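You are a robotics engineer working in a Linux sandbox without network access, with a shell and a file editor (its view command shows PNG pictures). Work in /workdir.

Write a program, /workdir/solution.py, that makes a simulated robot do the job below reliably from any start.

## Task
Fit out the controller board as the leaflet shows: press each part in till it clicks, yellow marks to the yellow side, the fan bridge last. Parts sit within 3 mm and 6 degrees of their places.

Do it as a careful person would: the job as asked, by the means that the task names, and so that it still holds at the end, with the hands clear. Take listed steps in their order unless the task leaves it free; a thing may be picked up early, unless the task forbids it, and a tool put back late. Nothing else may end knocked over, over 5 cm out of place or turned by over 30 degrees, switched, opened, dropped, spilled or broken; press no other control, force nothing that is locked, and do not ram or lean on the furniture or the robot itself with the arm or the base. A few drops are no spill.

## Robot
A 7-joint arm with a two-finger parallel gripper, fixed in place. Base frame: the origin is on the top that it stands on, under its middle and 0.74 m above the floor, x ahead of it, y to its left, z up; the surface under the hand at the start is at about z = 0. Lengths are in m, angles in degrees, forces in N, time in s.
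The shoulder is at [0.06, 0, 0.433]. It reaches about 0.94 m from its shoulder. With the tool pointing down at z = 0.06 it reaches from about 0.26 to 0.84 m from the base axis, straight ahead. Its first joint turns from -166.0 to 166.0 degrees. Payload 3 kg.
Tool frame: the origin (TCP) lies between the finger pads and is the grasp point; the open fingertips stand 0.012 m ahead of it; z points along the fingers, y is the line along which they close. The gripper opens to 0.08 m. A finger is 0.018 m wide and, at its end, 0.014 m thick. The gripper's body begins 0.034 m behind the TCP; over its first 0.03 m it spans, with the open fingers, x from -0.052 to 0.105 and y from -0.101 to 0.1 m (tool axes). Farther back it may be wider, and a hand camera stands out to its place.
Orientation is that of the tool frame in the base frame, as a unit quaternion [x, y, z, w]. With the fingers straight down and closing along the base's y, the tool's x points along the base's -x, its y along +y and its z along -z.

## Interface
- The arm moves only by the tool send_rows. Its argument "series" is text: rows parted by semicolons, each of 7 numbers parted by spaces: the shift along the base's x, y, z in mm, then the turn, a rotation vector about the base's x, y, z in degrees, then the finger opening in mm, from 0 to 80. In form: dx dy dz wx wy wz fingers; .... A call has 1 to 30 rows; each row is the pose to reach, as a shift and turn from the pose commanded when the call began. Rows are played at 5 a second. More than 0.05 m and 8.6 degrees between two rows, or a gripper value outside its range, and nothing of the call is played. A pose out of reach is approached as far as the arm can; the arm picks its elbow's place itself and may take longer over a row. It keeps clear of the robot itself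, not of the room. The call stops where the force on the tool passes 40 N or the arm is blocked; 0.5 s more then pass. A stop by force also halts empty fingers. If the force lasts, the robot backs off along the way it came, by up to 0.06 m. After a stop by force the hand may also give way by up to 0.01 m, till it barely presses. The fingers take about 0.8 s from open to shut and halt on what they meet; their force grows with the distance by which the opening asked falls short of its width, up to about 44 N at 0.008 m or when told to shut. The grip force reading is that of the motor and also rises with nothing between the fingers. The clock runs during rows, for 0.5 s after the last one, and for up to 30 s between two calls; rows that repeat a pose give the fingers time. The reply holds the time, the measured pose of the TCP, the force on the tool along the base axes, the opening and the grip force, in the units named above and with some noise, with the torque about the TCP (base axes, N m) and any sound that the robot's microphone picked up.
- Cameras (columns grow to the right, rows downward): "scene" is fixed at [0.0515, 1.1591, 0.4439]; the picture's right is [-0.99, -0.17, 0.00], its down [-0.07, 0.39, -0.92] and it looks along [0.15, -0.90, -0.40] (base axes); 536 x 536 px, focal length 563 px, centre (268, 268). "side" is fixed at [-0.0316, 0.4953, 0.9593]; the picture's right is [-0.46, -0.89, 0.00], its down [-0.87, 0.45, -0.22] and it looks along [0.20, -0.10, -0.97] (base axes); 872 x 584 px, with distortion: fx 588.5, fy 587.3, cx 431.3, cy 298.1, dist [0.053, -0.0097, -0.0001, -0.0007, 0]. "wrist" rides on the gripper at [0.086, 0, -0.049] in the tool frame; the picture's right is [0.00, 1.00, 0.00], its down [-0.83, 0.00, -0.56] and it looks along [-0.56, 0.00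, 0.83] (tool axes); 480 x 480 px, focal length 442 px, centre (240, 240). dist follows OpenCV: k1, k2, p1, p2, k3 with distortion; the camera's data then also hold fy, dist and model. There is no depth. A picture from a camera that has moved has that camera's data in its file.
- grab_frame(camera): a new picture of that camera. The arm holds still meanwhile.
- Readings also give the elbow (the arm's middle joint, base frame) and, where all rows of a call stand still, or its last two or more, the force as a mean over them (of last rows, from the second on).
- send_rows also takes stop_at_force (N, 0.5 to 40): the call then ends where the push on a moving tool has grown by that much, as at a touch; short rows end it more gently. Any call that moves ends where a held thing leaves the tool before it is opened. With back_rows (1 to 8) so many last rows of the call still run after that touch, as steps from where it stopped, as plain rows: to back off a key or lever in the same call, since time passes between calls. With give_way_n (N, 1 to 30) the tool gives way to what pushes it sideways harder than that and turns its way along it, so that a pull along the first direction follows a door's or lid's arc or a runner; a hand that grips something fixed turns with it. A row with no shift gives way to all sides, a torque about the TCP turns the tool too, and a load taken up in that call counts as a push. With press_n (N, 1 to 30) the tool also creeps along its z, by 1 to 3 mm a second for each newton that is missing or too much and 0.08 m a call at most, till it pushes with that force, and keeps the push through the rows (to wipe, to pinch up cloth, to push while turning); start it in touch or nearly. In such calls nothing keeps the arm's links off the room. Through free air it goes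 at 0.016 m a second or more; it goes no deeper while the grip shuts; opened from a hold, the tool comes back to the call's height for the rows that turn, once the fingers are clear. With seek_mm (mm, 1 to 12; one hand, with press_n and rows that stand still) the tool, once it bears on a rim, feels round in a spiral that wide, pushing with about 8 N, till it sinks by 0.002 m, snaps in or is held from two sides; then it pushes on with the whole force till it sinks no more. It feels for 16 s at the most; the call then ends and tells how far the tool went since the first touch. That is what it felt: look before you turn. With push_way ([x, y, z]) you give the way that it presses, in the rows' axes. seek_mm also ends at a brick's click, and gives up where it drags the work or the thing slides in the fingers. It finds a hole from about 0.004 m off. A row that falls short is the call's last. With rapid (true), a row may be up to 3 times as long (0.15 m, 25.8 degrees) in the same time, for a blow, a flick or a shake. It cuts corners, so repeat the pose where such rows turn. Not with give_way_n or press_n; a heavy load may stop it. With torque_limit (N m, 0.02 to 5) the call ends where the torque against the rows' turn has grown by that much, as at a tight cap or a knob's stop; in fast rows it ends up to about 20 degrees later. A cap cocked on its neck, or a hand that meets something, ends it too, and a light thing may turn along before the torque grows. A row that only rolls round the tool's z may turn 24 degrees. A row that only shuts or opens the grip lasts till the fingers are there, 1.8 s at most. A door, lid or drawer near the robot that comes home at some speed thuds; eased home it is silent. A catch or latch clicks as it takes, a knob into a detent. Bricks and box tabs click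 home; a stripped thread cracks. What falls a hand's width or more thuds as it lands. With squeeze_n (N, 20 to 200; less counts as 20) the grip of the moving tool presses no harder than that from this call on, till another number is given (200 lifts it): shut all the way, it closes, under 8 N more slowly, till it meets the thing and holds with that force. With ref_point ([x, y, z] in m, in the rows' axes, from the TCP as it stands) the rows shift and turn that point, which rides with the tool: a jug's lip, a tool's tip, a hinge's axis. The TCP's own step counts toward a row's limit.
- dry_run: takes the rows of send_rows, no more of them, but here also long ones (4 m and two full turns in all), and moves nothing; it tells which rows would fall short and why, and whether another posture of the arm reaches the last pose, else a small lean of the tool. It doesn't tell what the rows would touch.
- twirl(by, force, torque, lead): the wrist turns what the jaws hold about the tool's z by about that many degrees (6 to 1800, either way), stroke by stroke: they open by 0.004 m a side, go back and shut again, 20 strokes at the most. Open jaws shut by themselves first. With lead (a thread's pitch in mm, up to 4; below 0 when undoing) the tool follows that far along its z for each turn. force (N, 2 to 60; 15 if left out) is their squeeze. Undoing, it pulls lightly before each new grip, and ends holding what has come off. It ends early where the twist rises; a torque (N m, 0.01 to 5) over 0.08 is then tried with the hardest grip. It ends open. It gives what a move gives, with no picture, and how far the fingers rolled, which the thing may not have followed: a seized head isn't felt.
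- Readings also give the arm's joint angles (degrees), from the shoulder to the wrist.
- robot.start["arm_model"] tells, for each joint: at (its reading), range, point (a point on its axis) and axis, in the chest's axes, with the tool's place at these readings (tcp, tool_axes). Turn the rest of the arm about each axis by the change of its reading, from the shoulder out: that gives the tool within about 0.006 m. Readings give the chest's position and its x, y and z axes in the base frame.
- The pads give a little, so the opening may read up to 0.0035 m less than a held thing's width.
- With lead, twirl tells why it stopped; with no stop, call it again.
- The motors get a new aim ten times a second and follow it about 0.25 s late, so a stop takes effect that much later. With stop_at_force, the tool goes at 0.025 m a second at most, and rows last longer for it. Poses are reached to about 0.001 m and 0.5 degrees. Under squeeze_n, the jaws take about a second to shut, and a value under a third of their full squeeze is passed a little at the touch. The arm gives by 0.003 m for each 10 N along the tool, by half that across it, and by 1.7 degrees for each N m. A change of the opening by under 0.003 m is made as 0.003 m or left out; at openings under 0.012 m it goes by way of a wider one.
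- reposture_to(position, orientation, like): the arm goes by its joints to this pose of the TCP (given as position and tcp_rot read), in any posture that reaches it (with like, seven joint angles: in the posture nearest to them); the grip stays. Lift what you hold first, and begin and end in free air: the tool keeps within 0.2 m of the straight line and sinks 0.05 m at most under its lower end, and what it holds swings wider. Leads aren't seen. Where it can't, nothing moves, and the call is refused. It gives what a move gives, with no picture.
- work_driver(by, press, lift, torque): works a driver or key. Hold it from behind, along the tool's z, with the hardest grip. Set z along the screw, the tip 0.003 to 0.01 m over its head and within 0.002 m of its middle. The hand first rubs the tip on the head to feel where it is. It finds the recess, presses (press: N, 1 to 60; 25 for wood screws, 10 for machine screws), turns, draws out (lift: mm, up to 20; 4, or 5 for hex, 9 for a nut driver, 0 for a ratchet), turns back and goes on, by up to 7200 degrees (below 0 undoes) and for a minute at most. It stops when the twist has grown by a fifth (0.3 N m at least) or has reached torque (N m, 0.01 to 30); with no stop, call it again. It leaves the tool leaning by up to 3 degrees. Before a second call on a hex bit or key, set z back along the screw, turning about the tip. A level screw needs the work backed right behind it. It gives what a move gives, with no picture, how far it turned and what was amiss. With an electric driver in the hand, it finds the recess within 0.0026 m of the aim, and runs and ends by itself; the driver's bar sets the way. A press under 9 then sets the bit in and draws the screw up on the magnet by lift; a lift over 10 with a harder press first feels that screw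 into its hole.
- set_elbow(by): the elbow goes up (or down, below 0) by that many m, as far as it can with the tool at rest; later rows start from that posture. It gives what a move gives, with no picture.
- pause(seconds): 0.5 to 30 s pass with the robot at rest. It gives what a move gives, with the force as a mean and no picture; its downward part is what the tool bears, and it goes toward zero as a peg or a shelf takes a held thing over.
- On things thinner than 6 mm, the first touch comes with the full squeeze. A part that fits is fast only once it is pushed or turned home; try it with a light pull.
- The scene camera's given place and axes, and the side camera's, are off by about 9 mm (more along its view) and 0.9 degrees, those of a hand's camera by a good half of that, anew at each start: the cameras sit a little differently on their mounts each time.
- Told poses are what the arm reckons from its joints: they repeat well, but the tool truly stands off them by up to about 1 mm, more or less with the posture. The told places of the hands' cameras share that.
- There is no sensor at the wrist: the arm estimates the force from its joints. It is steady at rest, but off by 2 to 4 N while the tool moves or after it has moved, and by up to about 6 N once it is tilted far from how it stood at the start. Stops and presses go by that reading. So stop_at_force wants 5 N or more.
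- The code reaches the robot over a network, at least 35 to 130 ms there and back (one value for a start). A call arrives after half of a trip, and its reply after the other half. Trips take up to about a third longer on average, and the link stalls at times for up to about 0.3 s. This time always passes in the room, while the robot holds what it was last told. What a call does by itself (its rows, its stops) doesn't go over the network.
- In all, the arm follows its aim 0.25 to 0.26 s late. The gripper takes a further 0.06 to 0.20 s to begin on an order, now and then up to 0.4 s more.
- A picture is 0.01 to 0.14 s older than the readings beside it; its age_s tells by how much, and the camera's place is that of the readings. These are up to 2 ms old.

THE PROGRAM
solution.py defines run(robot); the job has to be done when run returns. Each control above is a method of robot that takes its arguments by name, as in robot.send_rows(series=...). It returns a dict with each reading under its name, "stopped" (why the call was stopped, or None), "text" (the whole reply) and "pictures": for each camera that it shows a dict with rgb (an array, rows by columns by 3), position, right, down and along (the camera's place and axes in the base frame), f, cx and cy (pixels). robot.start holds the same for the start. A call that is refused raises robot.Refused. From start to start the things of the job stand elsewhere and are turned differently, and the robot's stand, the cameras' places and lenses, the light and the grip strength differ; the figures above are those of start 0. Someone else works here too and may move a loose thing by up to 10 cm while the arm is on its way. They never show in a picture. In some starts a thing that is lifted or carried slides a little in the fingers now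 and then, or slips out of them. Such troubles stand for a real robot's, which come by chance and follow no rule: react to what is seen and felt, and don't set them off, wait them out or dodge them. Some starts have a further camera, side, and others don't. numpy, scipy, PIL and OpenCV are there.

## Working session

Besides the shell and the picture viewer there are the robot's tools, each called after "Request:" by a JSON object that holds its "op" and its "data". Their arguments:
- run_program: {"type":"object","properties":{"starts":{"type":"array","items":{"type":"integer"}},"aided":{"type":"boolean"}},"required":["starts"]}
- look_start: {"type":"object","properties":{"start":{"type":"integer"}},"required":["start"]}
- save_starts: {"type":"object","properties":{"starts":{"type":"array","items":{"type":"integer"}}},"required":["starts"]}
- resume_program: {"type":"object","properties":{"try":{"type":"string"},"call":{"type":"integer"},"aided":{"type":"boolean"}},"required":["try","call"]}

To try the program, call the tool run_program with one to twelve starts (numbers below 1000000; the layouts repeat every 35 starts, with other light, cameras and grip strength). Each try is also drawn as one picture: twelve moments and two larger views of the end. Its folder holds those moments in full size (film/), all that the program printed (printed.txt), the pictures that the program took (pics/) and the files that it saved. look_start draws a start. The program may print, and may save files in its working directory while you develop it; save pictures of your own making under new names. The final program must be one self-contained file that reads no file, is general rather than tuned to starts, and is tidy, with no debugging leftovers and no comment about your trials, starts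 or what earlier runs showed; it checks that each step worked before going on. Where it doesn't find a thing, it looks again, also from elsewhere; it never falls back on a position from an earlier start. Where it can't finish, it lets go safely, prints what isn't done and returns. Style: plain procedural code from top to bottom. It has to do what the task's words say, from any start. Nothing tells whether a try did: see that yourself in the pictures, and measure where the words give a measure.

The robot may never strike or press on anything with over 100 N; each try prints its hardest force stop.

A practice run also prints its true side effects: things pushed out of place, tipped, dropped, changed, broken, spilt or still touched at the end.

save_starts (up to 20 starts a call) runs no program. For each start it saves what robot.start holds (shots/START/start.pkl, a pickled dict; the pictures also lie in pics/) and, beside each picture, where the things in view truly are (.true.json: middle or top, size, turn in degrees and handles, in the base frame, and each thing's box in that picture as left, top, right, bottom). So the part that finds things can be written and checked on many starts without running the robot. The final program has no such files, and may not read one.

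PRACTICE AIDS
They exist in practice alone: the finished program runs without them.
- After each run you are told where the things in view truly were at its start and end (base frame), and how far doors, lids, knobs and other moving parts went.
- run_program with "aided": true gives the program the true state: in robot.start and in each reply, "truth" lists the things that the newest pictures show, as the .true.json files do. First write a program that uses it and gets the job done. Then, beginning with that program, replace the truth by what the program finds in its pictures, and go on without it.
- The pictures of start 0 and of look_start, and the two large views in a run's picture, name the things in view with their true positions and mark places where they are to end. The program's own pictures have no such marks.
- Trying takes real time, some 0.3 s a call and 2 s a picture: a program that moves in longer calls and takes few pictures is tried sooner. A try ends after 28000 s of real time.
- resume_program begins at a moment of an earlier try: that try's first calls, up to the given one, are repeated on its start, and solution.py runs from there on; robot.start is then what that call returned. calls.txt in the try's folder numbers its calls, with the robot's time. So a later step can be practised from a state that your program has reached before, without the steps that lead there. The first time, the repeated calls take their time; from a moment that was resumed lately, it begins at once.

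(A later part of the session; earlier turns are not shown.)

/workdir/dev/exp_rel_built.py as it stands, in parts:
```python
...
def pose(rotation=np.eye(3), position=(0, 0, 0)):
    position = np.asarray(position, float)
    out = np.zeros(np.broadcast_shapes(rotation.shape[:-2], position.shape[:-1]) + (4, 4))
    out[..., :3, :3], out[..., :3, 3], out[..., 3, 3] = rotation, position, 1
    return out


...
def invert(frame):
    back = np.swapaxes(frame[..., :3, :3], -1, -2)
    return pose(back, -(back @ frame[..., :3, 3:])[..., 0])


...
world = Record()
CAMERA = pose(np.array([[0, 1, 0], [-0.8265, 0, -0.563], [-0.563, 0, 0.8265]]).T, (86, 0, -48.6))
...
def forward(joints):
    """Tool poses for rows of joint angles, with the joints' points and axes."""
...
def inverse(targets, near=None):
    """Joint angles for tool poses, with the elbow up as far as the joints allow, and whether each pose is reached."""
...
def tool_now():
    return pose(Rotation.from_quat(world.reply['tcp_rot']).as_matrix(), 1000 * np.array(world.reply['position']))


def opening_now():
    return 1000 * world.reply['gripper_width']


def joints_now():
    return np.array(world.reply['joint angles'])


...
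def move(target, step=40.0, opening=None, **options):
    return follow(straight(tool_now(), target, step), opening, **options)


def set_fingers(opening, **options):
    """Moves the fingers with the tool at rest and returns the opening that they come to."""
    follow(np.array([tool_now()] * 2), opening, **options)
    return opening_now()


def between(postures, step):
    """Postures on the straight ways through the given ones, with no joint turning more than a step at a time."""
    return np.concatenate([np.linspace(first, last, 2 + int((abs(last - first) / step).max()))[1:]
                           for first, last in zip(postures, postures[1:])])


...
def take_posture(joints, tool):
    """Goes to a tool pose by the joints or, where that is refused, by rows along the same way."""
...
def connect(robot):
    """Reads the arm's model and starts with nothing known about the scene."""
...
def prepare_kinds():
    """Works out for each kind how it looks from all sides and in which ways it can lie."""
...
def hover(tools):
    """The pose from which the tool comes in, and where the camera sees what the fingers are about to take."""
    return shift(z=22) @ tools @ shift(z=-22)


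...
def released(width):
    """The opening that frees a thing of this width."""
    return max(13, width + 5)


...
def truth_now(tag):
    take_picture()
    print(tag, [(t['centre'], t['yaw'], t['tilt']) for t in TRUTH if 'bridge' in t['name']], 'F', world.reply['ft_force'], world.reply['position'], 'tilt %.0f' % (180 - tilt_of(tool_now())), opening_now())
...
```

Request:
{"op": "resume_program", "data": {"try": "041_start306", "call": 854, "aided": true}}

```text
start 306: the program ran to its end; ended at 1405 s after 16 calls; force stops 0; side effects: none; picture: runs/046_start306/film.png
truly, at the start (base frame, m): blue stepper driver middle [0.712, 0.347, 0.019], turned -48.0 degrees; blue stepper driver middle [0.706, 0.442, 0.008], turned 85.0 degrees; blue stepper driver middle [0.577, 0.331, 0.019], turned 85.0 degrees; red stepper driver middle [0.595, 0.454, 0.019], turned -69.0 degrees; red blade fuse middle [0.57, 0.28, 0.015], turned 57.0 degrees; blue blade fuse middle [0.615, 0.295, 0.015], turned -140.0 degrees; grey relay middle [0.367, 0.002, 0.02], turned -156.0 degrees; silver radio module middle [0.311, 0.09, 0.02], turned -78.0 degrees; green terminal plug middle [0.303, -0.012, 0.019], turned -172.0 degrees; green terminal plug middle [0.25, 0.057, 0.019], turned -66.0 degrees; purple memory stick middle [0.264, 0.03, 0.031], turned -135.0 degrees; orange fan bridge middle [0.683, 0.229, 0.016], turned -137.0 degrees; leaflet middle [0.623, -0.058, 0.133], turned -137.0 degrees; controller board middle [0.467, 0.198, 0.029], turned -135.0 degrees; controller kit board middle [0.474, 0.191, 0.011], turned -135.0 degrees
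truly, at the end (base frame, m): blue stepper driver middle [0.504, 0.19, 0.04], turned -135.0 degrees; blue stepper driver middle [0.532, 0.218, 0.04], turned -135.0 degrees; blue stepper driver middle [0.476, 0.162, 0.04], turned -135.0 degrees; red stepper driver middle [0.447, 0.134, 0.04], turned -135.0 degrees; red blade fuse middle [0.511, 0.254, 0.038], turned -135.0 degrees; blue blade fuse middle [0.482, 0.224, 0.038], turned -135.0 degrees; grey relay middle [0.448, 0.193, 0.043], turned -135.0 degrees; silver radio module middle [0.412, 0.158, 0.037], turned -135.0 degrees; green terminal plug middle [0.452, 0.248, 0.038], turned -135.0 degrees; green terminal plug middle [0.483, 0.279, 0.039], turned -136.0 degrees; purple memory stick middle [0.397, 0.196, 0.044], turned -135.0 degrees; orange fan bridge middle [0.656, 0.322, 0.036], turned 44.0 degrees; blue cloth middle [0.798, 0.495, 0.023], its own corners [[0.761, 0.566, 0.001], [0.686, 0.482, 0.007], [0.877, 0.465, 0.001], [0.831, 0.55, 0.018]], 21% lying open; controller board middle [0.467, 0.199, 0.029], turned -135.0 degrees; controller kit board middle [0.474, 0.191, 0.011], turned -135.0 degrees; leaflet middle [0.623, -0.058, 0.133], turned -137.0 degrees
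time_s: 1386.1
position: [0.6528, 0.3262, 0.0598]
tcp_rot: [0.856, -0.355, -0.346, -0.145]
ft_force: [-0.7, -1.2, 2.5]
torque: [-0.24, -0.21, 0.02]
gripper_width: 0.0389
grip_force: 36.3
joint angles: [18.3, 69.5, 1.4, 65.4, 39.7, 72.4, -137.7]
elbow: [0.3679, 0.1039, 0.4658]
joints allow a turn about the tool's z of: [260.0, -100.0]
chest position: [0.0, 0.0002, 0.433]
chest axes: [[1.0, 0.0, 0.0], [0.0, 1.0, 0.0], [0.0, 0.0, 1.0]]
stopped in row 10: the force on the tool changed by as much as was asked; the commanded pose now lies on the row's line, as far along as the tool got
start [([0.657, 0.322, 0.036], 44.0, 105)] F [-0.7, -1.2, 2.5] [0.6528, 0.3262, 0.0598] tilt 44 38.9
released [([0.656, 0.322, 0.036], 44.0, 107)] F [-0.4, -1.1, 1.7] [0.6528, 0.3262, 0.0598] tilt 44 45.0
away [([0.656, 0.322, 0.036], 44.0, 107)] F [-0.1, -1.9, 0.5] [0.6631, 0.3154, 0.0972] tilt 44 45.0
open [([0.656, 0.322, 0.036], 44.0, 107)] F [-0.4, -1.5, 0.7] [0.6635, 0.3154, 0.0976] tilt 44 79.8
wait 0 [([0.656, 0.322, 0.036], 44.0, 107)] F [-0.3, -1.5, 0.7] [0.6635, 0.3154, 0.0976] tilt 44 79.8
wait 1 [([0.656, 0.322, 0.036], 44.0, 107)] F [-0.3, -1.4, 0.7] [0.6635, 0.3154, 0.0976] tilt 44 79.8
wait 2 [([0.656, 0.322, 0.036], 44.0, 107)] F [-0.4, -1.4, 0.7] [0.6635, 0.3154, 0.0976] tilt 44 79.8
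wait 3 [([0.656, 0.322, 0.036], 44.0, 107)] F [-0.3, -1.4, 0.6] [0.6635, 0.3154, 0.0976] tilt 44 79.8
```

```bash
cd /workdir; cp dev/exp_rel_built.py solution.py; cat >> solution.py <<'E'
    import json
    prepare_kinds()
    cam = pose(np.array([[-0.8678, -0.4969, 0.0009], [-0.4969, 0.8678, 0.0054], [-0.0034, 0.0042, -1.0]]).T, (656.9, 321, 305.5))
    cam[:3, :3] = Rotation.from_matrix(cam[:3, :3]).as_matrix()
    end = cam @ invert(CAMERA)
    ends = np.array([joints_now(), inverse(end[None])[0][0]])
    print(ends.round())
    tools = forward(between(ends, 8))[0]
    for t in tools: print(t[:3, 3].round(), (t @ CAMERA)[:3, 3].round(), t[:3, 2].round(2))
    stops = between(ends, np.array([70] * 6 + [200]))
    for joints, tool in zip(stops, [*forward(stops)[0][:-1], end]):
        take_posture(joints, tool); print(world.reply['time_s'], joints.round(), joints_now().round()); print(world.reply['text'][-300:]); truth_now('stop')
E
```

```text
(no output)
```

Request:
{"op": "resume_program", "data": {"try": "041_start306", "call": 854, "aided": true}}

```text
start 306: the program ran to its end; ended at 1409 s after 12 calls; force stops 0; side effects: none; picture: runs/047_start306/film.png
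truly, at the start (base frame, m): blue stepper driver middle [0.712, 0.347, 0.019], turned -48.0 degrees; blue stepper driver middle [0.706, 0.442, 0.008], turned 85.0 degrees; blue stepper driver middle [0.577, 0.331, 0.019], turned 85.0 degrees; red stepper driver middle [0.595, 0.454, 0.019], turned -69.0 degrees; red blade fuse middle [0.57, 0.28, 0.015], turned 57.0 degrees; blue blade fuse middle [0.615, 0.295, 0.015], turned -140.0 degrees; grey relay middle [0.367, 0.002, 0.02], turned -156.0 degrees; silver radio module middle [0.311, 0.09, 0.02], turned -78.0 degrees; green terminal plug middle [0.303, -0.012, 0.019], turned -172.0 degrees; green terminal plug middle [0.25, 0.057, 0.019], turned -66.0 degrees; purple memory stick middle [0.264, 0.03, 0.031], turned -135.0 degrees; orange fan bridge middle [0.683, 0.229, 0.016], turned -137.0 degrees; leaflet middle [0.623, -0.058, 0.133], turned -137.0 degrees; controller board middle [0.467, 0.198, 0.029], turned -135.0 degrees; controller kit board middle [0.474, 0.191, 0.011], turned -135.0 degrees
truly, at the end (base frame, m): blue stepper driver middle [0.504, 0.19, 0.04], turned -135.0 degrees; blue stepper driver middle [0.532, 0.218, 0.04], turned -135.0 degrees; blue stepper driver middle [0.476, 0.162, 0.04], turned -135.0 degrees; red stepper driver middle [0.447, 0.134, 0.04], turned -135.0 degrees; red blade fuse middle [0.511, 0.254, 0.038], turned -135.0 degrees; blue blade fuse middle [0.482, 0.224, 0.038], turned -135.0 degrees; grey relay middle [0.448, 0.193, 0.043], turned -135.0 degrees; silver radio module middle [0.412, 0.158, 0.037], turned -135.0 degrees; green terminal plug middle [0.452, 0.248, 0.038], turned -135.0 degrees; green terminal plug middle [0.483, 0.279, 0.039], turned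 -136.0 degrees; purple memory stick middle [0.397, 0.196, 0.044], turned -135.0 degrees; orange fan bridge middle [0.656, 0.322, 0.036], turned 44.0 degrees; blue cloth middle [0.798, 0.495, 0.023], its own corners [[0.761, 0.566, 0.001], [0.686, 0.482, 0.007], [0.877, 0.465, 0.001], [0.831, 0.55, 0.018]], 21% lying open; controller board middle [0.467, 0.199, 0.029], turned -135.0 degrees; controller kit board middle [0.474, 0.191, 0.011], turned -135.0 degrees; leaflet middle [0.623, -0.058, 0.133], turned -137.0 degrees
-0.145]
ft_force: [-0.7, -1.2, 2.5]
torque: [-0.24, -0.21, 0.02]
gripper_width: 0.0389
grip_force: 36.3
joint angles: [18.3, 69.5, 1.4, 65.4, 39.7, 72.4, -137.7]
elbow: [0.3679, 0.1039, 0.4658]
joints allow a turn about the tool's z of: [260.0, -100.0]
chest position: [0.0, 0.0002, 0.433]
chest axes: [[1.0, 0.0, 0.0], [0.0, 1.0, 0.0], [0.0, 0.0, 1.0]]
stopped in row 10: the force on the tool changed by as much as was asked; the commanded pose now lies on the row's line, as far along as the tool got
start [([0.657, 0.322, 0.036], 44.0, 105)] F [-0.7, -1.2, 2.5] [0.6528, 0.3262, 0.0598] tilt 44 38.9
released [([0.656, 0.322, 0.036], 44.0, 107)] F [-0.4, -1.1, 1.7] [0.6528, 0.3262, 0.0598] tilt 44 45.0
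away [([0.656, 0.322, 0.036], 44.0, 107)] F [-0.1, -1.9, 0.5] [0.6631, 0.3154, 0.0972] tilt 44 45.0
open [([0.656, 0.322, 0.036], 44.0, 107)] F [-0.4, -1.5, 0.8] [0.6635, 0.3154, 0.0976] tilt 44 79.8
[[  17.   66.    1.   66.   38.   75. -137.]
 [  40.   42.   -0.   90.  -39.   61.  -57.]]
[653. 316. 100.] [721. 246.  86.] [-0.5   0.36 -0.79]
[644. 315. 104.] [714. 244. 103.] [-0.48  0.22 -0.85]
[639. 314. 111.] [708. 245. 124.] [-0.44  0.08 -0.89]
[635. 314. 120.] [703. 247. 148.] [-0.38 -0.04 -0.92]
[634. 316. 131.] [698. 253. 173.] [-0.3  -0.16 -0.94]
[634. 319. 145.] [693. 262. 200.] [-0.21 -0.27 -0.94]
[635. 325. 161.] [687. 274. 227.] [-0.1  -0.35 -0.93]
[636. 334. 178.] [679. 288. 254.] [ 0.02 -0.42 -0.91]
[636. 345. 197.] [669. 304. 281.] [ 0.15 -0.46 -0.87]
[635. 359. 217.] [657. 321. 305.] [ 0.28 -0.49 -0.83]
1406.9 [ 28.  54.   0.  78.  -0.  68. -97.] [ 28.  54.   0.  78.   0.  68. -97.]
.102, 0.145]
ft_force: [0.7, 1.1, 1.8]
torque: [-0.21, -0.05, 0.0]
gripper_width: 0.0798
grip_force: 0.0
joint angles: [28.4, 53.9, 0.3, 78.2, 0.0, 68.2, -96.8]
elbow: [0.3268, 0.1449, 0.5519]
chest position: [0.0, 0.0002, 0.433]
chest axes: [[1.0, 0.0001, 0.0], [-0.0001, 1.0, 0.0], [0.0, 0.0, 1.0]]
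stop [([0.656, 0.322, 0.036], 44.0, 107)] F [0.7, 1.1, 1.8] [0.6338, 0.3151, 0.1315] tilt 20 79.8
1408.7 [ 40.  42.  -0.  90. -39.  61. -57.] [ 40.  42.  -0.  90. -39.  61. -57.]
25, 0.147]
ft_force: [0.0, 2.1, 2.0]
torque: [-0.24, 0.12, -0.07]
gripper_width: 0.0798
grip_force: 0.1
joint angles: [39.5, 41.9, -0.2, 90.3, -38.6, 60.7, -57.0]
elbow: [0.27, 0.1728, 0.6128]
chest position: [0.0, 0.0002, 0.433]
chest axes: [[1.0, 0.0001, 0.0], [-0.0001, 1.0, 0.0], [0.0, 0.0, 1.0]]
stop [([0.656, 0.322, 0.036], 44.0, 107)] F [0.0, 2.1, 2.0] [0.6345, 0.3591, 0.2172] tilt 34 79.8
```

```bash
cd /workdir; cp dev/exp_rel_built.py solution.py; cat >> solution.py <<'E'
def _run(robot):
    connect(robot); world.opening = 0
    set_fingers(released(opening_now() + 0.8)); print(world.reply['time_s'])
    move(hover(tool_now()), 10); print(world.reply['time_s'])
    set_fingers(80); print(world.reply['time_s']); truth_now('open')
E
cat runs/045_start306/calls.txt | tail -12; cat runs/041_start306/printed.txt; ls runs/041_start306/film
```

```text
851 1381.1 s reposture_to
852 1382.1 s reposture_to
853 1383.5 s send_rows
854 1386.1 s send_rows
855 1386.1 s grab_frame
856 1386.2 s grab_frame
857 1387.5 s send_rows
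858 1387.5 s grab_frame
859 1389.1 s send_rows
860 1389.2 s grab_frame
861 1390.5 s send_rows
862 1390.6 s grab_frame
Not fitted: fan bridge
00_0s.png
01_87s.png
02_140s.png
03_196s.png
04_312s.png
05_432s.png
06_660s.png
07_912s.png
08_1130s.png
09_1320s.png
10_1629s.png
11_1857s.png
```

Request:
{"op": "resume_program", "data": {"try": "041_start306", "call": 854, "aided": true}}

```text
start 306: the program ran to its end; ended at 1390 s after 4 calls; force stops 0; side effects: none; picture: runs/048_start306/film.png
truly, at the start (base frame, m): blue stepper driver middle [0.712, 0.347, 0.019], turned -48.0 degrees; blue stepper driver middle [0.706, 0.442, 0.008], turned 85.0 degrees; blue stepper driver middle [0.577, 0.331, 0.019], turned 85.0 degrees; red stepper driver middle [0.595, 0.454, 0.019], turned -69.0 degrees; red blade fuse middle [0.57, 0.28, 0.015], turned 57.0 degrees; blue blade fuse middle [0.615, 0.295, 0.015], turned -140.0 degrees; grey relay middle [0.367, 0.002, 0.02], turned -156.0 degrees; silver radio module middle [0.311, 0.09, 0.02], turned -78.0 degrees; green terminal plug middle [0.303, -0.012, 0.019], turned -172.0 degrees; green terminal plug middle [0.25, 0.057, 0.019], turned -66.0 degrees; purple memory stick middle [0.264, 0.03, 0.031], turned -135.0 degrees; orange fan bridge middle [0.683, 0.229, 0.016], turned -137.0 degrees; leaflet middle [0.623, -0.058, 0.133], turned -137.0 degrees; controller board middle [0.467, 0.198, 0.029], turned -135.0 degrees; controller kit board middle [0.474, 0.191, 0.011], turned -135.0 degrees
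truly, at the end (base frame, m): blue stepper driver middle [0.504, 0.19, 0.04], turned -135.0 degrees; blue stepper driver middle [0.532, 0.218, 0.04], turned -135.0 degrees; blue stepper driver middle [0.476, 0.162, 0.04], turned -135.0 degrees; red stepper driver middle [0.447, 0.134, 0.04], turned -135.0 degrees; red blade fuse middle [0.511, 0.254, 0.038], turned -135.0 degrees; blue blade fuse middle [0.482, 0.224, 0.038], turned -135.0 degrees; grey relay middle [0.448, 0.193, 0.043], turned -135.0 degrees; silver radio module middle [0.412, 0.158, 0.037], turned -135.0 degrees; green terminal plug middle [0.452, 0.248, 0.038], turned -135.0 degrees; green terminal plug middle [0.483, 0.279, 0.039], turned -136.0 degrees; purple memory stick middle [0.397, 0.196, 0.044], turned -135.0 degrees; orange fan bridge middle [0.656, 0.322, 0.036], turned 44.0 degrees; blue cloth middle [0.798, 0.495, 0.023], its own corners [[0.761, 0.566, 0.001], [0.686, 0.482, 0.007], [0.877, 0.465, 0.001], [0.831, 0.55, 0.018]], 21% lying open; controller board middle [0.467, 0.199, 0.029], turned -135.0 degrees; controller kit board middle [0.474, 0.191, 0.011], turned -135.0 degrees; leaflet middle [0.623, -0.058, 0.133], turned -137.0 degrees
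1387.2
1388.8
1390.2
open [([0.656, 0.322, 0.036], 44.0, 107)] F [-0.5, -1.8, 0.5] [0.6634, 0.3154, 0.0976] tilt 44 79.8
```

```bash
cd /workdir; cp dev/exp_rel_built.py solution.py; cat >> solution.py <<'E'
def _run(robot):
    connect(robot); world.opening = 80
    print(robot.start['text'][:600]); truth_now('now')
    world.reply = robot.pause(seconds=3); truth_now('later')
E
```

```text
(no output)
```

Request:
{"op": "resume_program", "data": {"try": "041_start306", "call": 858, "aided": true}}

```text
start 306: the program ran to its end; ended at 1396 s after 3 calls; force stops 0; side effects: none; picture: runs/049_start306/film.png
truly, at the start (base frame, m): blue stepper driver middle [0.712, 0.347, 0.019], turned -48.0 degrees; blue stepper driver middle [0.706, 0.442, 0.008], turned 85.0 degrees; blue stepper driver middle [0.577, 0.331, 0.019], turned 85.0 degrees; red stepper driver middle [0.595, 0.454, 0.019], turned -69.0 degrees; red blade fuse middle [0.57, 0.28, 0.015], turned 57.0 degrees; blue blade fuse middle [0.615, 0.295, 0.015], turned -140.0 degrees; grey relay middle [0.367, 0.002, 0.02], turned -156.0 degrees; silver radio module middle [0.311, 0.09, 0.02], turned -78.0 degrees; green terminal plug middle [0.303, -0.012, 0.019], turned -172.0 degrees; green terminal plug middle [0.25, 0.057, 0.019], turned -66.0 degrees; purple memory stick middle [0.264, 0.03, 0.031], turned -135.0 degrees; orange fan bridge middle [0.683, 0.229, 0.016], turned -137.0 degrees; leaflet middle [0.623, -0.058, 0.133], turned -137.0 degrees; controller board middle [0.467, 0.198, 0.029], turned -135.0 degrees; controller kit board middle [0.474, 0.191, 0.011], turned -135.0 degrees
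truly, at the end (base frame, m): blue stepper driver middle [0.504, 0.19, 0.04], turned -135.0 degrees; blue stepper driver middle [0.532, 0.218, 0.04], turned -135.0 degrees; blue stepper driver middle [0.476, 0.162, 0.04], turned -135.0 degrees; red stepper driver middle [0.447, 0.134, 0.04], turned -135.0 degrees; red blade fuse middle [0.511, 0.254, 0.038], turned -135.0 degrees; blue blade fuse middle [0.482, 0.224, 0.038], turned -135.0 degrees; grey relay middle [0.448, 0.193, 0.043], turned -135.0 degrees; silver radio module middle [0.412, 0.158, 0.037], turned -135.0 degrees; green terminal plug middle [0.452, 0.248, 0.038], turned -135.0 degrees; green terminal plug middle [0.483, 0.279, 0.039], turned -136.0 degrees; purple memory stick middle [0.397, 0.196, 0.044], turned -135.0 degrees; orange fan bridge middle [0.656, 0.322, 0.036], turned 44.0 degrees; controller board middle [0.467, 0.199, 0.029], turned -135.0 degrees; controller kit board middle [0.474, 0.191, 0.011], turned -135.0 degrees; blue cloth middle [0.798, 0.495, 0.023], its own corners [[0.761, 0.566, 0.001], [0.686, 0.482, 0.007], [0.877, 0.465, 0.001], [0.831, 0.55, 0.018]], 21% lying open; leaflet middle [0.623, -0.058, 0.133], turned -137.0 degrees
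time_s: 1392.3
position: [0.6347, 0.3151, 0.1315]
tcp_rot: [0.876, -0.449, -0.1, 0.146]
ft_force: [0.7, 0.2, 1.9]
torque: [-0.07, -0.02, -0.18]
gripper_width: 0.0798
grip_force: 0.1
joint angles: [28.2, 54.0, 0.7, 78.1, -0.6, 68.3, -96.8]
elbow: [0.3279, 0.1449, 0.5518]
chest position: [0.0, 0.0002, 0.433]
chest axes: [[1.0, 0.0001, 0.0], [-0.0001, 1.0, 0.0], [0.0, 0.0, 1.0]]
now [([0.656, 0.322, 0.036], 44.0, 107)] F [0.7, 0.2, 1.9] [0.6347, 0.3151, 0.1315] tilt 20 79.8
later [([0.656, 0.322, 0.036], 44.0, 107)] F [0.7, 0.1, 1.8] [0.6348, 0.315, 0.1315] tilt 20 79.8
```

Request:
{"op": "resume_program", "data": {"try": "041_start306", "call": 860, "aided": true}}

```text
start 306: the program ran to its end; ended at 1398 s after 3 calls; force stops 0; side effects: none; picture: runs/050_start306/film.png
truly, at the start (base frame, m): blue stepper driver middle [0.712, 0.347, 0.019], turned -48.0 degrees; blue stepper driver middle [0.706, 0.442, 0.008], turned 85.0 degrees; blue stepper driver middle [0.577, 0.331, 0.019], turned 85.0 degrees; red stepper driver middle [0.595, 0.454, 0.019], turned -69.0 degrees; red blade fuse middle [0.57, 0.28, 0.015], turned 57.0 degrees; blue blade fuse middle [0.615, 0.295, 0.015], turned -140.0 degrees; grey relay middle [0.367, 0.002, 0.02], turned -156.0 degrees; silver radio module middle [0.311, 0.09, 0.02], turned -78.0 degrees; green terminal plug middle [0.303, -0.012, 0.019], turned -172.0 degrees; green terminal plug middle [0.25, 0.057, 0.019], turned -66.0 degrees; purple memory stick middle [0.264, 0.03, 0.031], turned -135.0 degrees; orange fan bridge middle [0.683, 0.229, 0.016], turned -137.0 degrees; leaflet middle [0.623, -0.058, 0.133], turned -137.0 degrees; controller board middle [0.467, 0.198,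 0.029], turned -135.0 degrees; controller kit board middle [0.474, 0.191, 0.011], turned -135.0 degrees
truly, at the end (base frame, m): blue stepper driver middle [0.504, 0.19, 0.04], turned -135.0 degrees; blue stepper driver middle [0.532, 0.218, 0.04], turned -135.0 degrees; blue stepper driver middle [0.476, 0.162, 0.04], turned -135.0 degrees; red stepper driver middle [0.447, 0.134, 0.04], turned -135.0 degrees; red blade fuse middle [0.511, 0.254, 0.038], turned -135.0 degrees; blue blade fuse middle [0.482, 0.224, 0.038], turned -135.0 degrees; grey relay middle [0.448, 0.193, 0.043], turned -135.0 degrees; silver radio module middle [0.412, 0.158, 0.037], turned -135.0 degrees; green terminal plug middle [0.452, 0.248, 0.038], turned -135.0 degrees; green terminal plug middle [0.483, 0.279, 0.039], turned -136.0 degrees; purple memory stick middle [0.397, 0.196, 0.044], turned -135.0 degrees; orange fan bridge middle [0.656, 0.322, 0.036], turned 44.0 degrees; blue cloth middle [0.798, 0.495, 0.023], its own corners [[0.761, 0.566, 0.001], [0.686, 0.482, 0.007], [0.877, 0.465, 0.001], [0.831, 0.55, 0.018]], 21% lying open; controller board middle [0.467, 0.199, 0.029], turned -135.0 degrees; controller kit board middle [0.474, 0.191, 0.011], turned -135.0 degrees; leaflet middle [0.623, -0.058, 0.133], turned -137.0 degrees
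taken
now [([0.656, 0.322, 0.036], 44.0, 107)] F [0.7, 1.1, 1.3] [0.6357, 0.3592, 0.2177] tilt 34 79.8
later [([0.656, 0.322, 0.036], 44.0, 107)] F [0.7, 1.1, 1.2] [0.6357, 0.3589, 0.2175] tilt 34 79.8
```

```bash
cd /workdir; ls runs/047_start306/pics runs/050_start306/pics; python - <<'E'
import cv2,numpy as np,os,glob
fs=['runs/041_start306/pics/915_wrist.png',sorted(glob.glob('runs/047_start306/pics/*wrist.png'))[-1],sorted(glob.glob('runs/050_start306/pics/*wrist.png'))[0]]
cv2.imwrite('pics/a.png',np.hstack([cv2.imread(f) for f in fs]))
E
```

```text
runs/047_start306/pics:
916_wrist.json
916_wrist.png
917_scene.json
917_scene.png
919_wrist.json
919_wrist.png
921_wrist.json
921_wrist.png
923_wrist.json
923_wrist.png
925_wrist.json
925_wrist.png
927_wrist.json
927_wrist.png

runs/050_start306/pics:
922_wrist.json
922_wrist.png
923_wrist.json
923_wrist.png
925_wrist.json
925_wrist.png
```

View /workdir/pics/a.png

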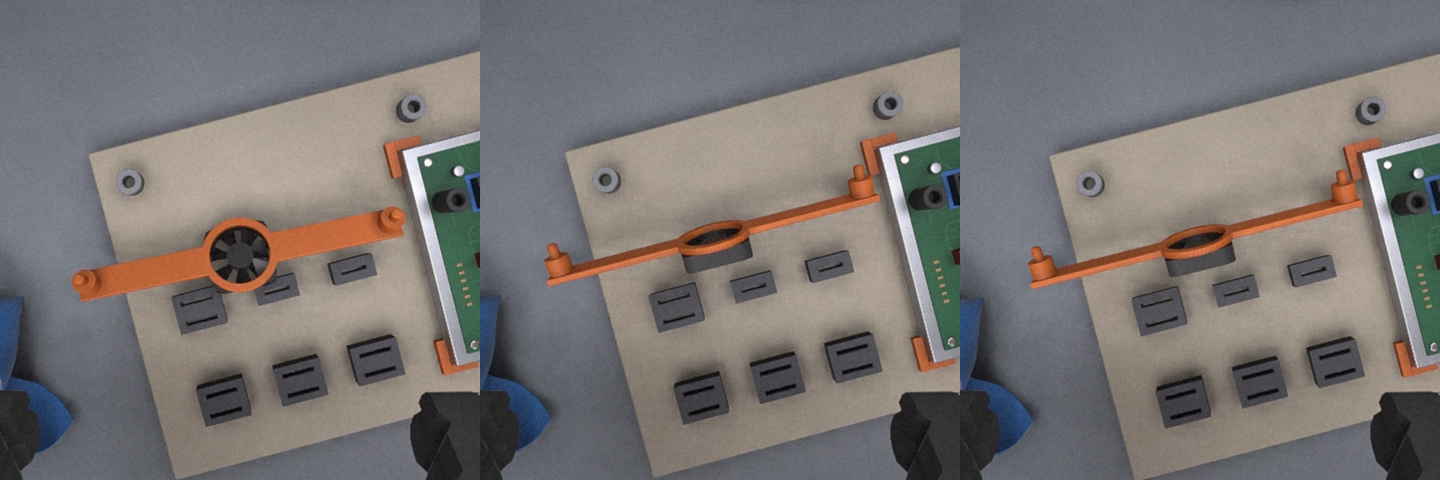

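```bash
cd /workdir; cp dev/final_v1.py solution.py; cat dev/trace.py; for d in runs/03[5-9]_* runs/040_*; do [ -f $d/log.txt ] && grep -A9 "plan fan bridge" $d/log.txt | grep -E "plan fan|sought|in hand|!|pressed" | sed "s|^|${d#runs/} |" ; done | cut -c1-200 | head -150
```

```text
LOG, TILES = open('log.txt', 'w'), []
def note(*items):
    print(*items, '[p%d t%d]' % (len(SHOTS) - 1, len(TILES)) if str(items[0]).startswith(('plan', '  seen', '  check', '  in hand', '!')) else '', file=LOG, flush=True)
TRACKED = [0, 0]
def trace_reply():
    r = world.reply; extra = [l for l in r['text'].split('\n') if l.startswith(('heard', 'the tool went')) or 'reach' in l or 'short' in l]
    if r['stopped'] or extra: note('   >', (r['stopped'] or '').split(';')[0][8:90], ' | '.join(extra)[:200], np.round(r['ft_force']))
def where(T):
    d = invert(world.board) @ T
    return '(%.1f %.1f %.1f) tilt %.0f' % (*d[:3, 3], tilt_of(d))
def describe(plan):
    B = invert(world.board); a, b = B @ plan.pick, B @ plan.place
    st = lambda T: (180 - tilt_of(T)) * np.sign(T[2, 0] + 1e-9)
    return '%s w%.0f o%.0f c%.1f pick %+.0f place %+.0f at %s' % (plan.purpose, plan.width, plan.opening, plan.cost, st(a), st(b), where(plan.goal))
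def keep(views, part, tag):
    for p in views:
        size = 200; c = apply(seen_from(p, part.pose), part.kind.middle); half = part.kind.radius * 1.25 * p.focal / max(c[2], 30); o = project(p, c) - half; sc = size / 2 / half
        im = (255 * (np.clip(p.image, 0, 255)[..., ::-1] / 255.) ** 0.7).astype(np.uint8)
        im = cv2.warpAffine(im, np.float32([[sc, 0, (0.5 - o[0]) * sc - 0.5], [0, sc, (0.5 - o[1]) * sc - 0.5]]), (size, size), flags=cv2.INTER_CUBIC)
        for q in visible_edges(part.kind.model, p, seen_from(p, part.pose))[1]:
            cv2.circle(im, tuple(np.round(((q - o + 0.5) * sc - 0.5) * 16).astype(int)), 6, (255, 0, 255), -1, cv2.LINE_AA, 4)
        s = '%d %s p%d' % (len(TILES), tag, len(SHOTS) - 1)
        cv2.putText(im, s, (2, 12), 0, 0.42, (0, 0, 0), 3); cv2.putText(im, s, (2, 12), 0, 0.42, (255, 255, 255), 1)
        cv2.imwrite('tile%03d.jpg' % len(TILES), im); TILES.append(tag)
def dump(pictures):
    import pickle
    pickle.dump(dict(error=world.camera_error, board=world.board, told=[p.told for p in pictures], white=world.white, leaflet=world.leaflet), open('scene.pkl', 'wb'))
SHOTS, TRUTH = [], []
def take_picture():
    import pickle, sys
    r = world.robot.grab_frame(camera='wrist'); picture = read_picture(r['pictures']['wrist']); TRUTH[:] = r.get('truth') or []
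    f = sys._getframe(1); loc = f.f_locals
    st = {k: v for k, v in vars(world).items() if k not in ('robot', 'parts', 'held', 'reply', 'arm')}
    st['reply'] = {k: v for k, v in world.reply.items() if k not in ('pictures', 'truth')}
    st['parts'] = [{**{k: v for k, v in vars(p).items() if k not in ('views', 'kind')}, 'views': None, 'kind': p.kind.name, 'held': p is world.held, 'this': p is loc.get('part')} for p in world.parts]
    st['caller'] = f.f_code.co_name; st['told'] = picture.told; st['truth'] = list(TRUTH)
    pickle.dump(st, open('state%03d.pkl' % len(SHOTS), 'wb')); SHOTS.append(0)
    return picture
_run = run
def run(robot):
    import time, traceback, pickle
    np.set_printoptions(precision=2, suppress=True, linewidth=200)
    try:
        _run(robot)
    except Exception:
        traceback.print_exc(file=LOG); print('CRASH', traceback.format_exc()[-300:])
    note('cpu %.0f' % time.process_time()); LOG.flush()
035_start48 plan fan bridge seat w40 o50 c3.1 pick -0 place +0 at (0.0 32.0 46.0) tilt 0 t=1179 [p95 t105]
035_start48   in hand [-0.2 -0.  -0.3] [ 0.4  0.4 -0.3] q 0.11 [p97 t106]
035_start48   sought to [-0.1 -0.1 -0.7] of 8.0 clicks 1 width 39.2 
035_start59 plan fan bridge seat w40 o50 c3.1 pick +0 place +0 at (0.0 32.0 46.0) tilt 0 t=1250 [p107 t115]
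035_start59   in hand [ 0.2 -0.   0.3] [-0.3 -0.5  0.2] q 0.22 [p109 t116]
035_start59   sought to [ 0.3 -0.4 -0. ] of 8.0 clicks 1 width 39.1 
035_start60 plan fan bridge seat w40 o50 c3.1 pick +0 place +0 at (0.0 32.0 46.0) tilt 0 t=1360 [p112 t114]
035_start60   in hand [-0.2 -0.1 -0.2] [-0.  -0.2 -0. ] q 0.27 [p114 t115]
035_start60   sought to [0.3 1.5 0. ] of 8.0 clicks 1 width 39.1 
035_start62 plan fan bridge seat w40 o50 c3.1 pick -0 place +0 at (0.0 32.0 46.0) tilt 0 t=1154 [p102 t108]
035_start62   in hand [0.3 0.  0.4] [-0.3 -0.5  0.2] q 0.20 [p104 t109]
035_start62   sought to [-0.2  0.4  0.7] of 8.0 clicks 1 width 39.1 
035_start63 plan fan bridge seat w40 o50 c3.1 pick +0 place +0 at (-0.0 32.0 46.0) tilt 0 t=1346 [p115 t117]
035_start63   in hand [-0.3  0.  -0.3] [-0.   0.1  0. ] q 0.16 [p117 t118]
035_start63   sought to [ 0.   1.6 -1. ] of 8.0 clicks 1 width 38.9 
035_start65 plan fan bridge seat w40 o50 c3.1 pick +0 place +0 at (0.0 32.0 46.0) tilt 0 t=1380 [p114 t122]
035_start65   in hand [-0.  -0.1 -0. ] [ 0.  -0.6 -0.1] q 0.22 [p116 t123]
035_start65   sought to [-0.2 -1.3 -0.1] of 8.0 clicks 1 width 39.1 
035_start66 plan fan bridge seat w40 o50 c3.4 pick -0 place +0 at (0.0 32.0 46.0) tilt 0 t=4037 [p584 t865]
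035_start66   in hand [0. 0. 0.] [ 0.2  0.1 -0.2] q 0.08 [p586 t866]
035_start66   sought to [3.  0.1 4.2] of 8.0 clicks 0 width 39.1 
035_start66   pressed to -2.2 clicks 0 
035_start66 plan fan bridge seat w40 o50 c3.5 pick +19 place +0 at (0.0 32.0 46.0) tilt 0 t=4108 [p589 t873]
035_start66   in hand [ 0. -0.  0.] [ 0.1  0.  -0.1] q 0.08 [p591 t874]
035_start66   sought to [ 1.  10.8  4.9] of 8.0 clicks 0 width 39.2 
035_start66   pressed to -3.6 clicks 0 
035_start66 plan fan bridge seat w40 o50 c13.6 pick +29 place -21 at (0.0 32.0 46.0) tilt 0 t=4175 [p593 t878]
035_start66 plan fan bridge seat w40 o50 c5.8 pick +52 place +0 at (0.0 32.0 46.0) tilt 0 t=4188 [p596 t881]
035_start66 ! no grip [-2.7  3.2 10.2] [p597 t882]
035_start66 plan fan bridge seat w40 o50 c5.0 pick +59 place +0 at (0.0 32.0 46.0) tilt 0 t=4209 [p600 t887]
035_start66   in hand [-0.1 -0.  -0. ] [ 0.2  0.2 -0.2] q 0.27 [p602 t888]
035_start66   sought to [-2.2 -3.5  2.4] of 8.0 clicks 0 width 39.2 
035_start66 plan fan bridge seat w40 o50 c3.5 pick +19 place +0 at (0.0 32.0 46.0) tilt 0 t=4318 [p605 t895]
035_start66   in hand [ 0.  -0.   0.1] [ 0.   0.3 -0. ] q 0.07 [p607 t896]
035_start66   sought to [1.  2.5 5.4] of 8.0 clicks 0 width 39.1 
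035_start66 plan fan bridge seat w40 o50 c3.1 pick -0 place +0 at (0.0 32.0 46.0) tilt 0 t=4394 [p609 t900]
035_start66   in hand [ 0.1 -0.   0.1] [ 0.3  0.  -0.2] q 0.10 [p611 t901]
035_start66   sought to [-1.1 -0.1  0.7] of 8.0 clicks 0 width 39.1 
035_start68 plan fan bridge seat w40 o50 c3.1 pick -0 place +0 at (-0.0 32.0 46.0) tilt 0 t=1187 [p100 t106]
035_start68   in hand [-0.1 -0.1 -0. ] [ 0.1  0.1 -0. ] q 0.29 [p102 t107]
035_start68   sought to [0.3 0.3 0. ] of 8.0 clicks 1 width 39.2 
035_start69 plan fan bridge seat w40 o50 c3.1 pick -0 place +0 at (0.0 32.0 46.0) tilt 0 t=1303 [p104 t108]
035_start69   in hand [-0.2  0.  -0.2] [ 0.2  0.1 -0.1] q 0.14 [p106 t109]
035_start69   sought to [-0.3 -0.5 -0.6] of 8.0 clicks 1 width 39.1 
035_start78 plan fan bridge seat w40 o50 c3.1 pick +0 place +0 at (0.0 32.0 46.0) tilt 0 t=1335 [p107 t119]
035_start78   in hand [-0.3  0.  -0.4] [ 0.1  0.4 -0. ] q 0.23 [p109 t120]
035_start78   sought to [-0.6 -0.9  1.1] of 8.0 clicks 0 width 39.0 
035_start78 plan fan bridge seat w40 o50 c3.1 pick +0 place +0 at (0.0 32.0 46.0) tilt 0 t=1452 [p111 t124]
035_start78   in hand [-0.2 -0.  -0.2] [ 0.  -0.1  0. ] q 0.22 [p113 t125]
035_start78   sought to [-0.  -0.   0.4] of 8.0 clicks 1 width 39.0 
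035_start89 plan fan bridge seat w40 o50 c3.1 pick +0 place +0 at (0.0 32.0 46.0) tilt 0 t=1230 [p102 t104]
035_start89   in hand [-0.4  0.  -0.5] [ 0.2  0.5 -0.1] q 0.18 [p104 t105]
035_start89   sought to [ 0.3  0.3 -0.4] of 8.0 clicks 1 width 39.0 
035_start90 plan fan bridge seat w40 o50 c3.1 pick +0 place +0 at (-0.0 32.0 46.0) tilt 0 t=1301 [p112 t114]
035_start90   in hand [-0.3  0.  -0.4] [ 0.3 -0.3 -0.2] q 0.22 [p114 t115]
035_start90   sought to [ 0.2  0.5 -0.2] of 8.0 clicks 1 width 38.9 
038_start241 plan fan bridge seat w40 o50 c3.1 pick +0 place +0 at (0.0 32.0 46.0) tilt 0 t=1204 [p94 t97]
038_start241   in hand [-0.3 -0.  -0.3] [-0.  -0.1  0.1] q 0.17 [p96 t98]
038_start241   sought to [-0.  -0.8 -0.2] of 8.0 clicks 1 width 39.3 
038_start71 plan fan bridge seat w40 o50 c3.1 pick -0 place +0 at (-0.0 32.0 46.0) tilt 0 t=1211 [p101 t105]
038_start71   in hand [-0.2  0.1 -0.2] [ 0.1 -0.2 -0. ] q 0.27 [p103 t106]
038_start71   sought to [ 0.2 -0.5  0. ] of 8.0 clicks 1 width 38.9 
038_start73 plan fan bridge seat w40 o50 c3.1 pick +0 place +0 at (0.0 32.0 46.0) tilt 0 t=1091 [p98 t115]
038_start73   in hand [ 0.1 -0.1  0.2] [-0.1  0.3  0.1] q 0.22 [p100 t116]
038_start73   sought to [ 0.4 -1.3 -0.1] of 8.0 clicks 1 width 39.1 
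038_start74 plan fan bridge seat w40 o50 c3.1 pick +0 place +0 at (0.0 32.0 46.0) tilt 0 t=1472 [p116 t120]
038_start74   in hand [-0.   0.1 -0. ] [-0.1 -0.2  0.1] q 0.10 [p118 t121]
038_start74   sought to [-0.3 -0.1 -0.9] of 8.0 clicks 1 width 39.1 
038_start75 plan fan bridge seat w40 o50 c3.1 pick +0 place +0 at (0.0 32.0 46.0) tilt 0 t=1242 [p110 t114]
038_start75   in hand [-0.2 -0.1 -0.3] [-0.2 -0.2  0.2] q 0.25 [p112 t115]
038_start75   sought to [-0.1  0.6  0. ] of 8.0 clicks 1 width 38.9 
038_start79 plan fan bridge seat w40 o50 c3.1 pick -0 place +0 at (-0.0 32.0 46.0) tilt 0 t=1375 [p115 t124]
038_start79   in hand [-0.1  0.  -0.2] [-0.   0.1 -0. ] q 0.21 [p117 t125]
038_start79   sought to [-0.6 -1.1 -0.1] of 8.0 clicks 1 width 39.1 
038_start81 plan fan bridge seat w40 o50 c5.6 pick +52 place -6 at (0.0 32.0 46.0) tilt 0 t=1285 [p111 t112]
038_start81   in hand [0.1 0.  0. ] [ 0.1 -0.1 -0.1] q 0.25 [p113 t113]
038_start81   sought to [-0.3  0.2  0.1] of 8.0 clicks 1 width 39.1 
038_start86 plan fan bridge seat w40 o50 c3.1 pick +0 place +0 at (0.0 32.0 46.0) tilt 0 t=1232 [p104 t108]
038_start86   in hand [-0.1  0.1 -0.1] [-0.  -0.1  0. ] q 0.24 [p106 t109]
038_start86   sought to [ 0.2  0.9 -0.4] of 8.0 clicks 1 width 39.1 
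038_start92 plan fan bridge seat w40 o50 c3.1 pick +0 place +0 at (0.0 32.0 46.0) tilt 0 t=1382 [p119 t129]
038_start92   in hand [-0.2  0.  -0.2] [-0.1  0.1  0.1] q 0.25 [p121 t130]
038_start92   sought to [-0.3 -0.7 -0.4] of 8.0 clicks 1 width 39.1 
038_start96 plan fan bridge seat w40 o50 c3.1 pick +0 place +0 at (0.0 32.0 46.0) tilt 0 t=1243 [p104 t108]
038_start96   in hand [-0.2 -0.  -0.3] [ 0.3  0.4 -0.2] q 0.18 [p106 t109]
038_start96   sought to [ 0.2  1.3 -0.4] of 8.0 clicks 1 width 39.0 
038_start99 plan fan bridge lay w40 o50 c11.1 pick -12 place +62 at (206.3 51.5 37.7) tilt 106 t=1471 [p118 t113]
038_start99 plan fan bridge seat w40 o50 c15.6 pick +64 place -42 at (0.0 32.0 46.0) tilt 0 t=1503 [p121 t116]
038_start99 ! no route [p122 t117]
038_start99   in hand [0.1 0.  0.2] [-0.1 -0.2  0.1] q 0.26 [p123 t117]
038_start99   sought to [-0.4  0.3  1. ] of 8.0 clicks 1 width 39.4 
040_start112 plan fan bridge seat w40 o50 c3.1 pick -0 place +0 at (0.0 32.0 46.0) tilt 0 t=1175 [p101 t102]
040_start112   in hand [-0.2  0.  -0.2] [ 0.1 -0.4 -0. ] q 0.17 [p103 t103]
040_start112   sought to [ 0.1  1.2 -0. ] of 8.0 clicks 1 width 39.1 
040_start38 plan fan bridge seat w40 o50 c3.1 pick -0 place +0 at (0.0 32.0 46.0) tilt 0 t=1094 [p102 t113]
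040_start38   in hand [0. 0. 0.] [-0.   0.1  0. ] q 0.18 [p104 t114]
040_start38   sought to [-0.1 -0.4 -0.2] of 8.0 clicks 1 width 38.9 
040_start41 plan fan bridge seat w40 o50 c3.1 pick +0 place +0 at (0.0 32.0 46.0) tilt 0 t=965 [p85 t88]
040_start41   in hand [-0.2 -0.  -0.2] [-0.  -0.2 -0. ] q 0.15 [p87 t89]
040_start41   sought to [ 0.1 -0.1 -0.3] of 8.0 clicks 1 width 39.1 
040_start42 plan fan bridge seat w40 o50 c3.1 pick +0 place +0 at (0.0 32.0 46.0) tilt 0 t=1232 [p103 t111]
040_start42   in hand [-0.1 -0.  -0.2] [-0.3 -0.6  0.2] q 0.23 [p105 t112]
040_start42   sought to [-0.2  0.8 -0.1] of 8.0 clicks 1 width 39.1 
040_start45 plan fan bridge seat w40 o50 c3.1 pick -0 place +0 at (0.0 32.0 46.0) tilt 0 t=1237 [p105 t109]
040_start45   in hand [-0.2  0.  -0.3] [ 0.2  0.2 -0.1] q 0.16 [p107 t110]
040_start45   sought to [-0.3 -0.7 -0.1] of 8.0 clicks 1 width 39.2 
040_start47 plan fan bridge seat w40 o50 c3.1 pick +0 place +0 at (0.0 32.0 46.0) tilt 0 t=1468 [p122 t132]
040_start47   in hand [0.  0.1 0. ] [-0.  -0.1  0. ] q 0.04 [p124 t133]
040_start47   sought to [-0.2  0.   2.7] of 8.0 clicks 1 width 39.2 
040_start51 plan fan bridge seat w40 o50 c3.1 pick -0 place +0 at (0.0 32.0 46.0) tilt 0 t=1262 [p106 t116]
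040_start51   in hand [-0.1 -0.  -0.1] [ 0.1  0.1 -0.1] q 0.23 [p108 t117]
040_start51   sought to [ 0.1 -1.  -0.3] of 8.0 clicks 1 width 39.3 
040_start61 plan fan bridge seat w40 o50 c3.1 pick -0 place +0 at (-0.0 32.0 46.0) tilt 0 t=1228 [p110 t111]
040_start61   in hand [-0.2 -0.  -0.2] [ 0.  0. -0.] q 0.18 [p112 t112]
040_start61   sought to [ 0.3 -0.9 -0.5] of 8.0 clicks 1 width 39.0 
040_start64 plan fan bridge lay w40 o50 c14.0 pick -12 place +62 at (206.3 51.5 37.7) tilt 106 t=1320 [p112 t107]
040_start64 plan fan bridge seat w40 o50 c15.6 pick +64 place -42 at (0.0 32.0 46.0) tilt 0 t=1358 [p115 t110]
040_start64   in hand [0.5 0.  0.6] [-0.2  0.2  0.2] q 0.28 [p117 t111]
040_start64   sought to [-0.   0.7  0.4] of 8.0 clicks 1 width 39.2 
040_start67 plan fan bridge seat w40 o50 c3.1 pick -0 place +0 at (0.0 32.0 46.0) tilt 0 t=1338 [p116 t113]
040_start67   in hand [-0.2 -0.1 -0.2] [-0.1  0.5 -0.1] q 0.26 [p118 t114]
040_start67   sought to [-0.1 -0.2 -0.1] of 8.0 clicks 1 width 39.1 
040_start73 plan fan bridge seat w40 o50 c3.1 pick -0 place +0 at (0.0 32.0 46.0) tilt 0 t=1096 [p100 t110]
040_start73   in hand [-0.3  0.1 -0.4] [-0.   0.2  0.1] q 0.19 [p102 t111]
040_start73   sought to [-0.2  0.2 -0.2] of 8.0 clicks 1 width 39.1 
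040_start77 plan fan bridge seat w40 o50 c3.1 pick -0 place +0 at (0.0 32.0 46.0) tilt 0 t=1137 [p95 t97]
040_start77   in hand [ 0.1 -0.   0.1] [-0.  -0.3  0. ] q 0.24 [p97 t98]
040_start77   sought to [-0.3  1.  -0.1] of 8.0 clicks 1 width 39.1 
```

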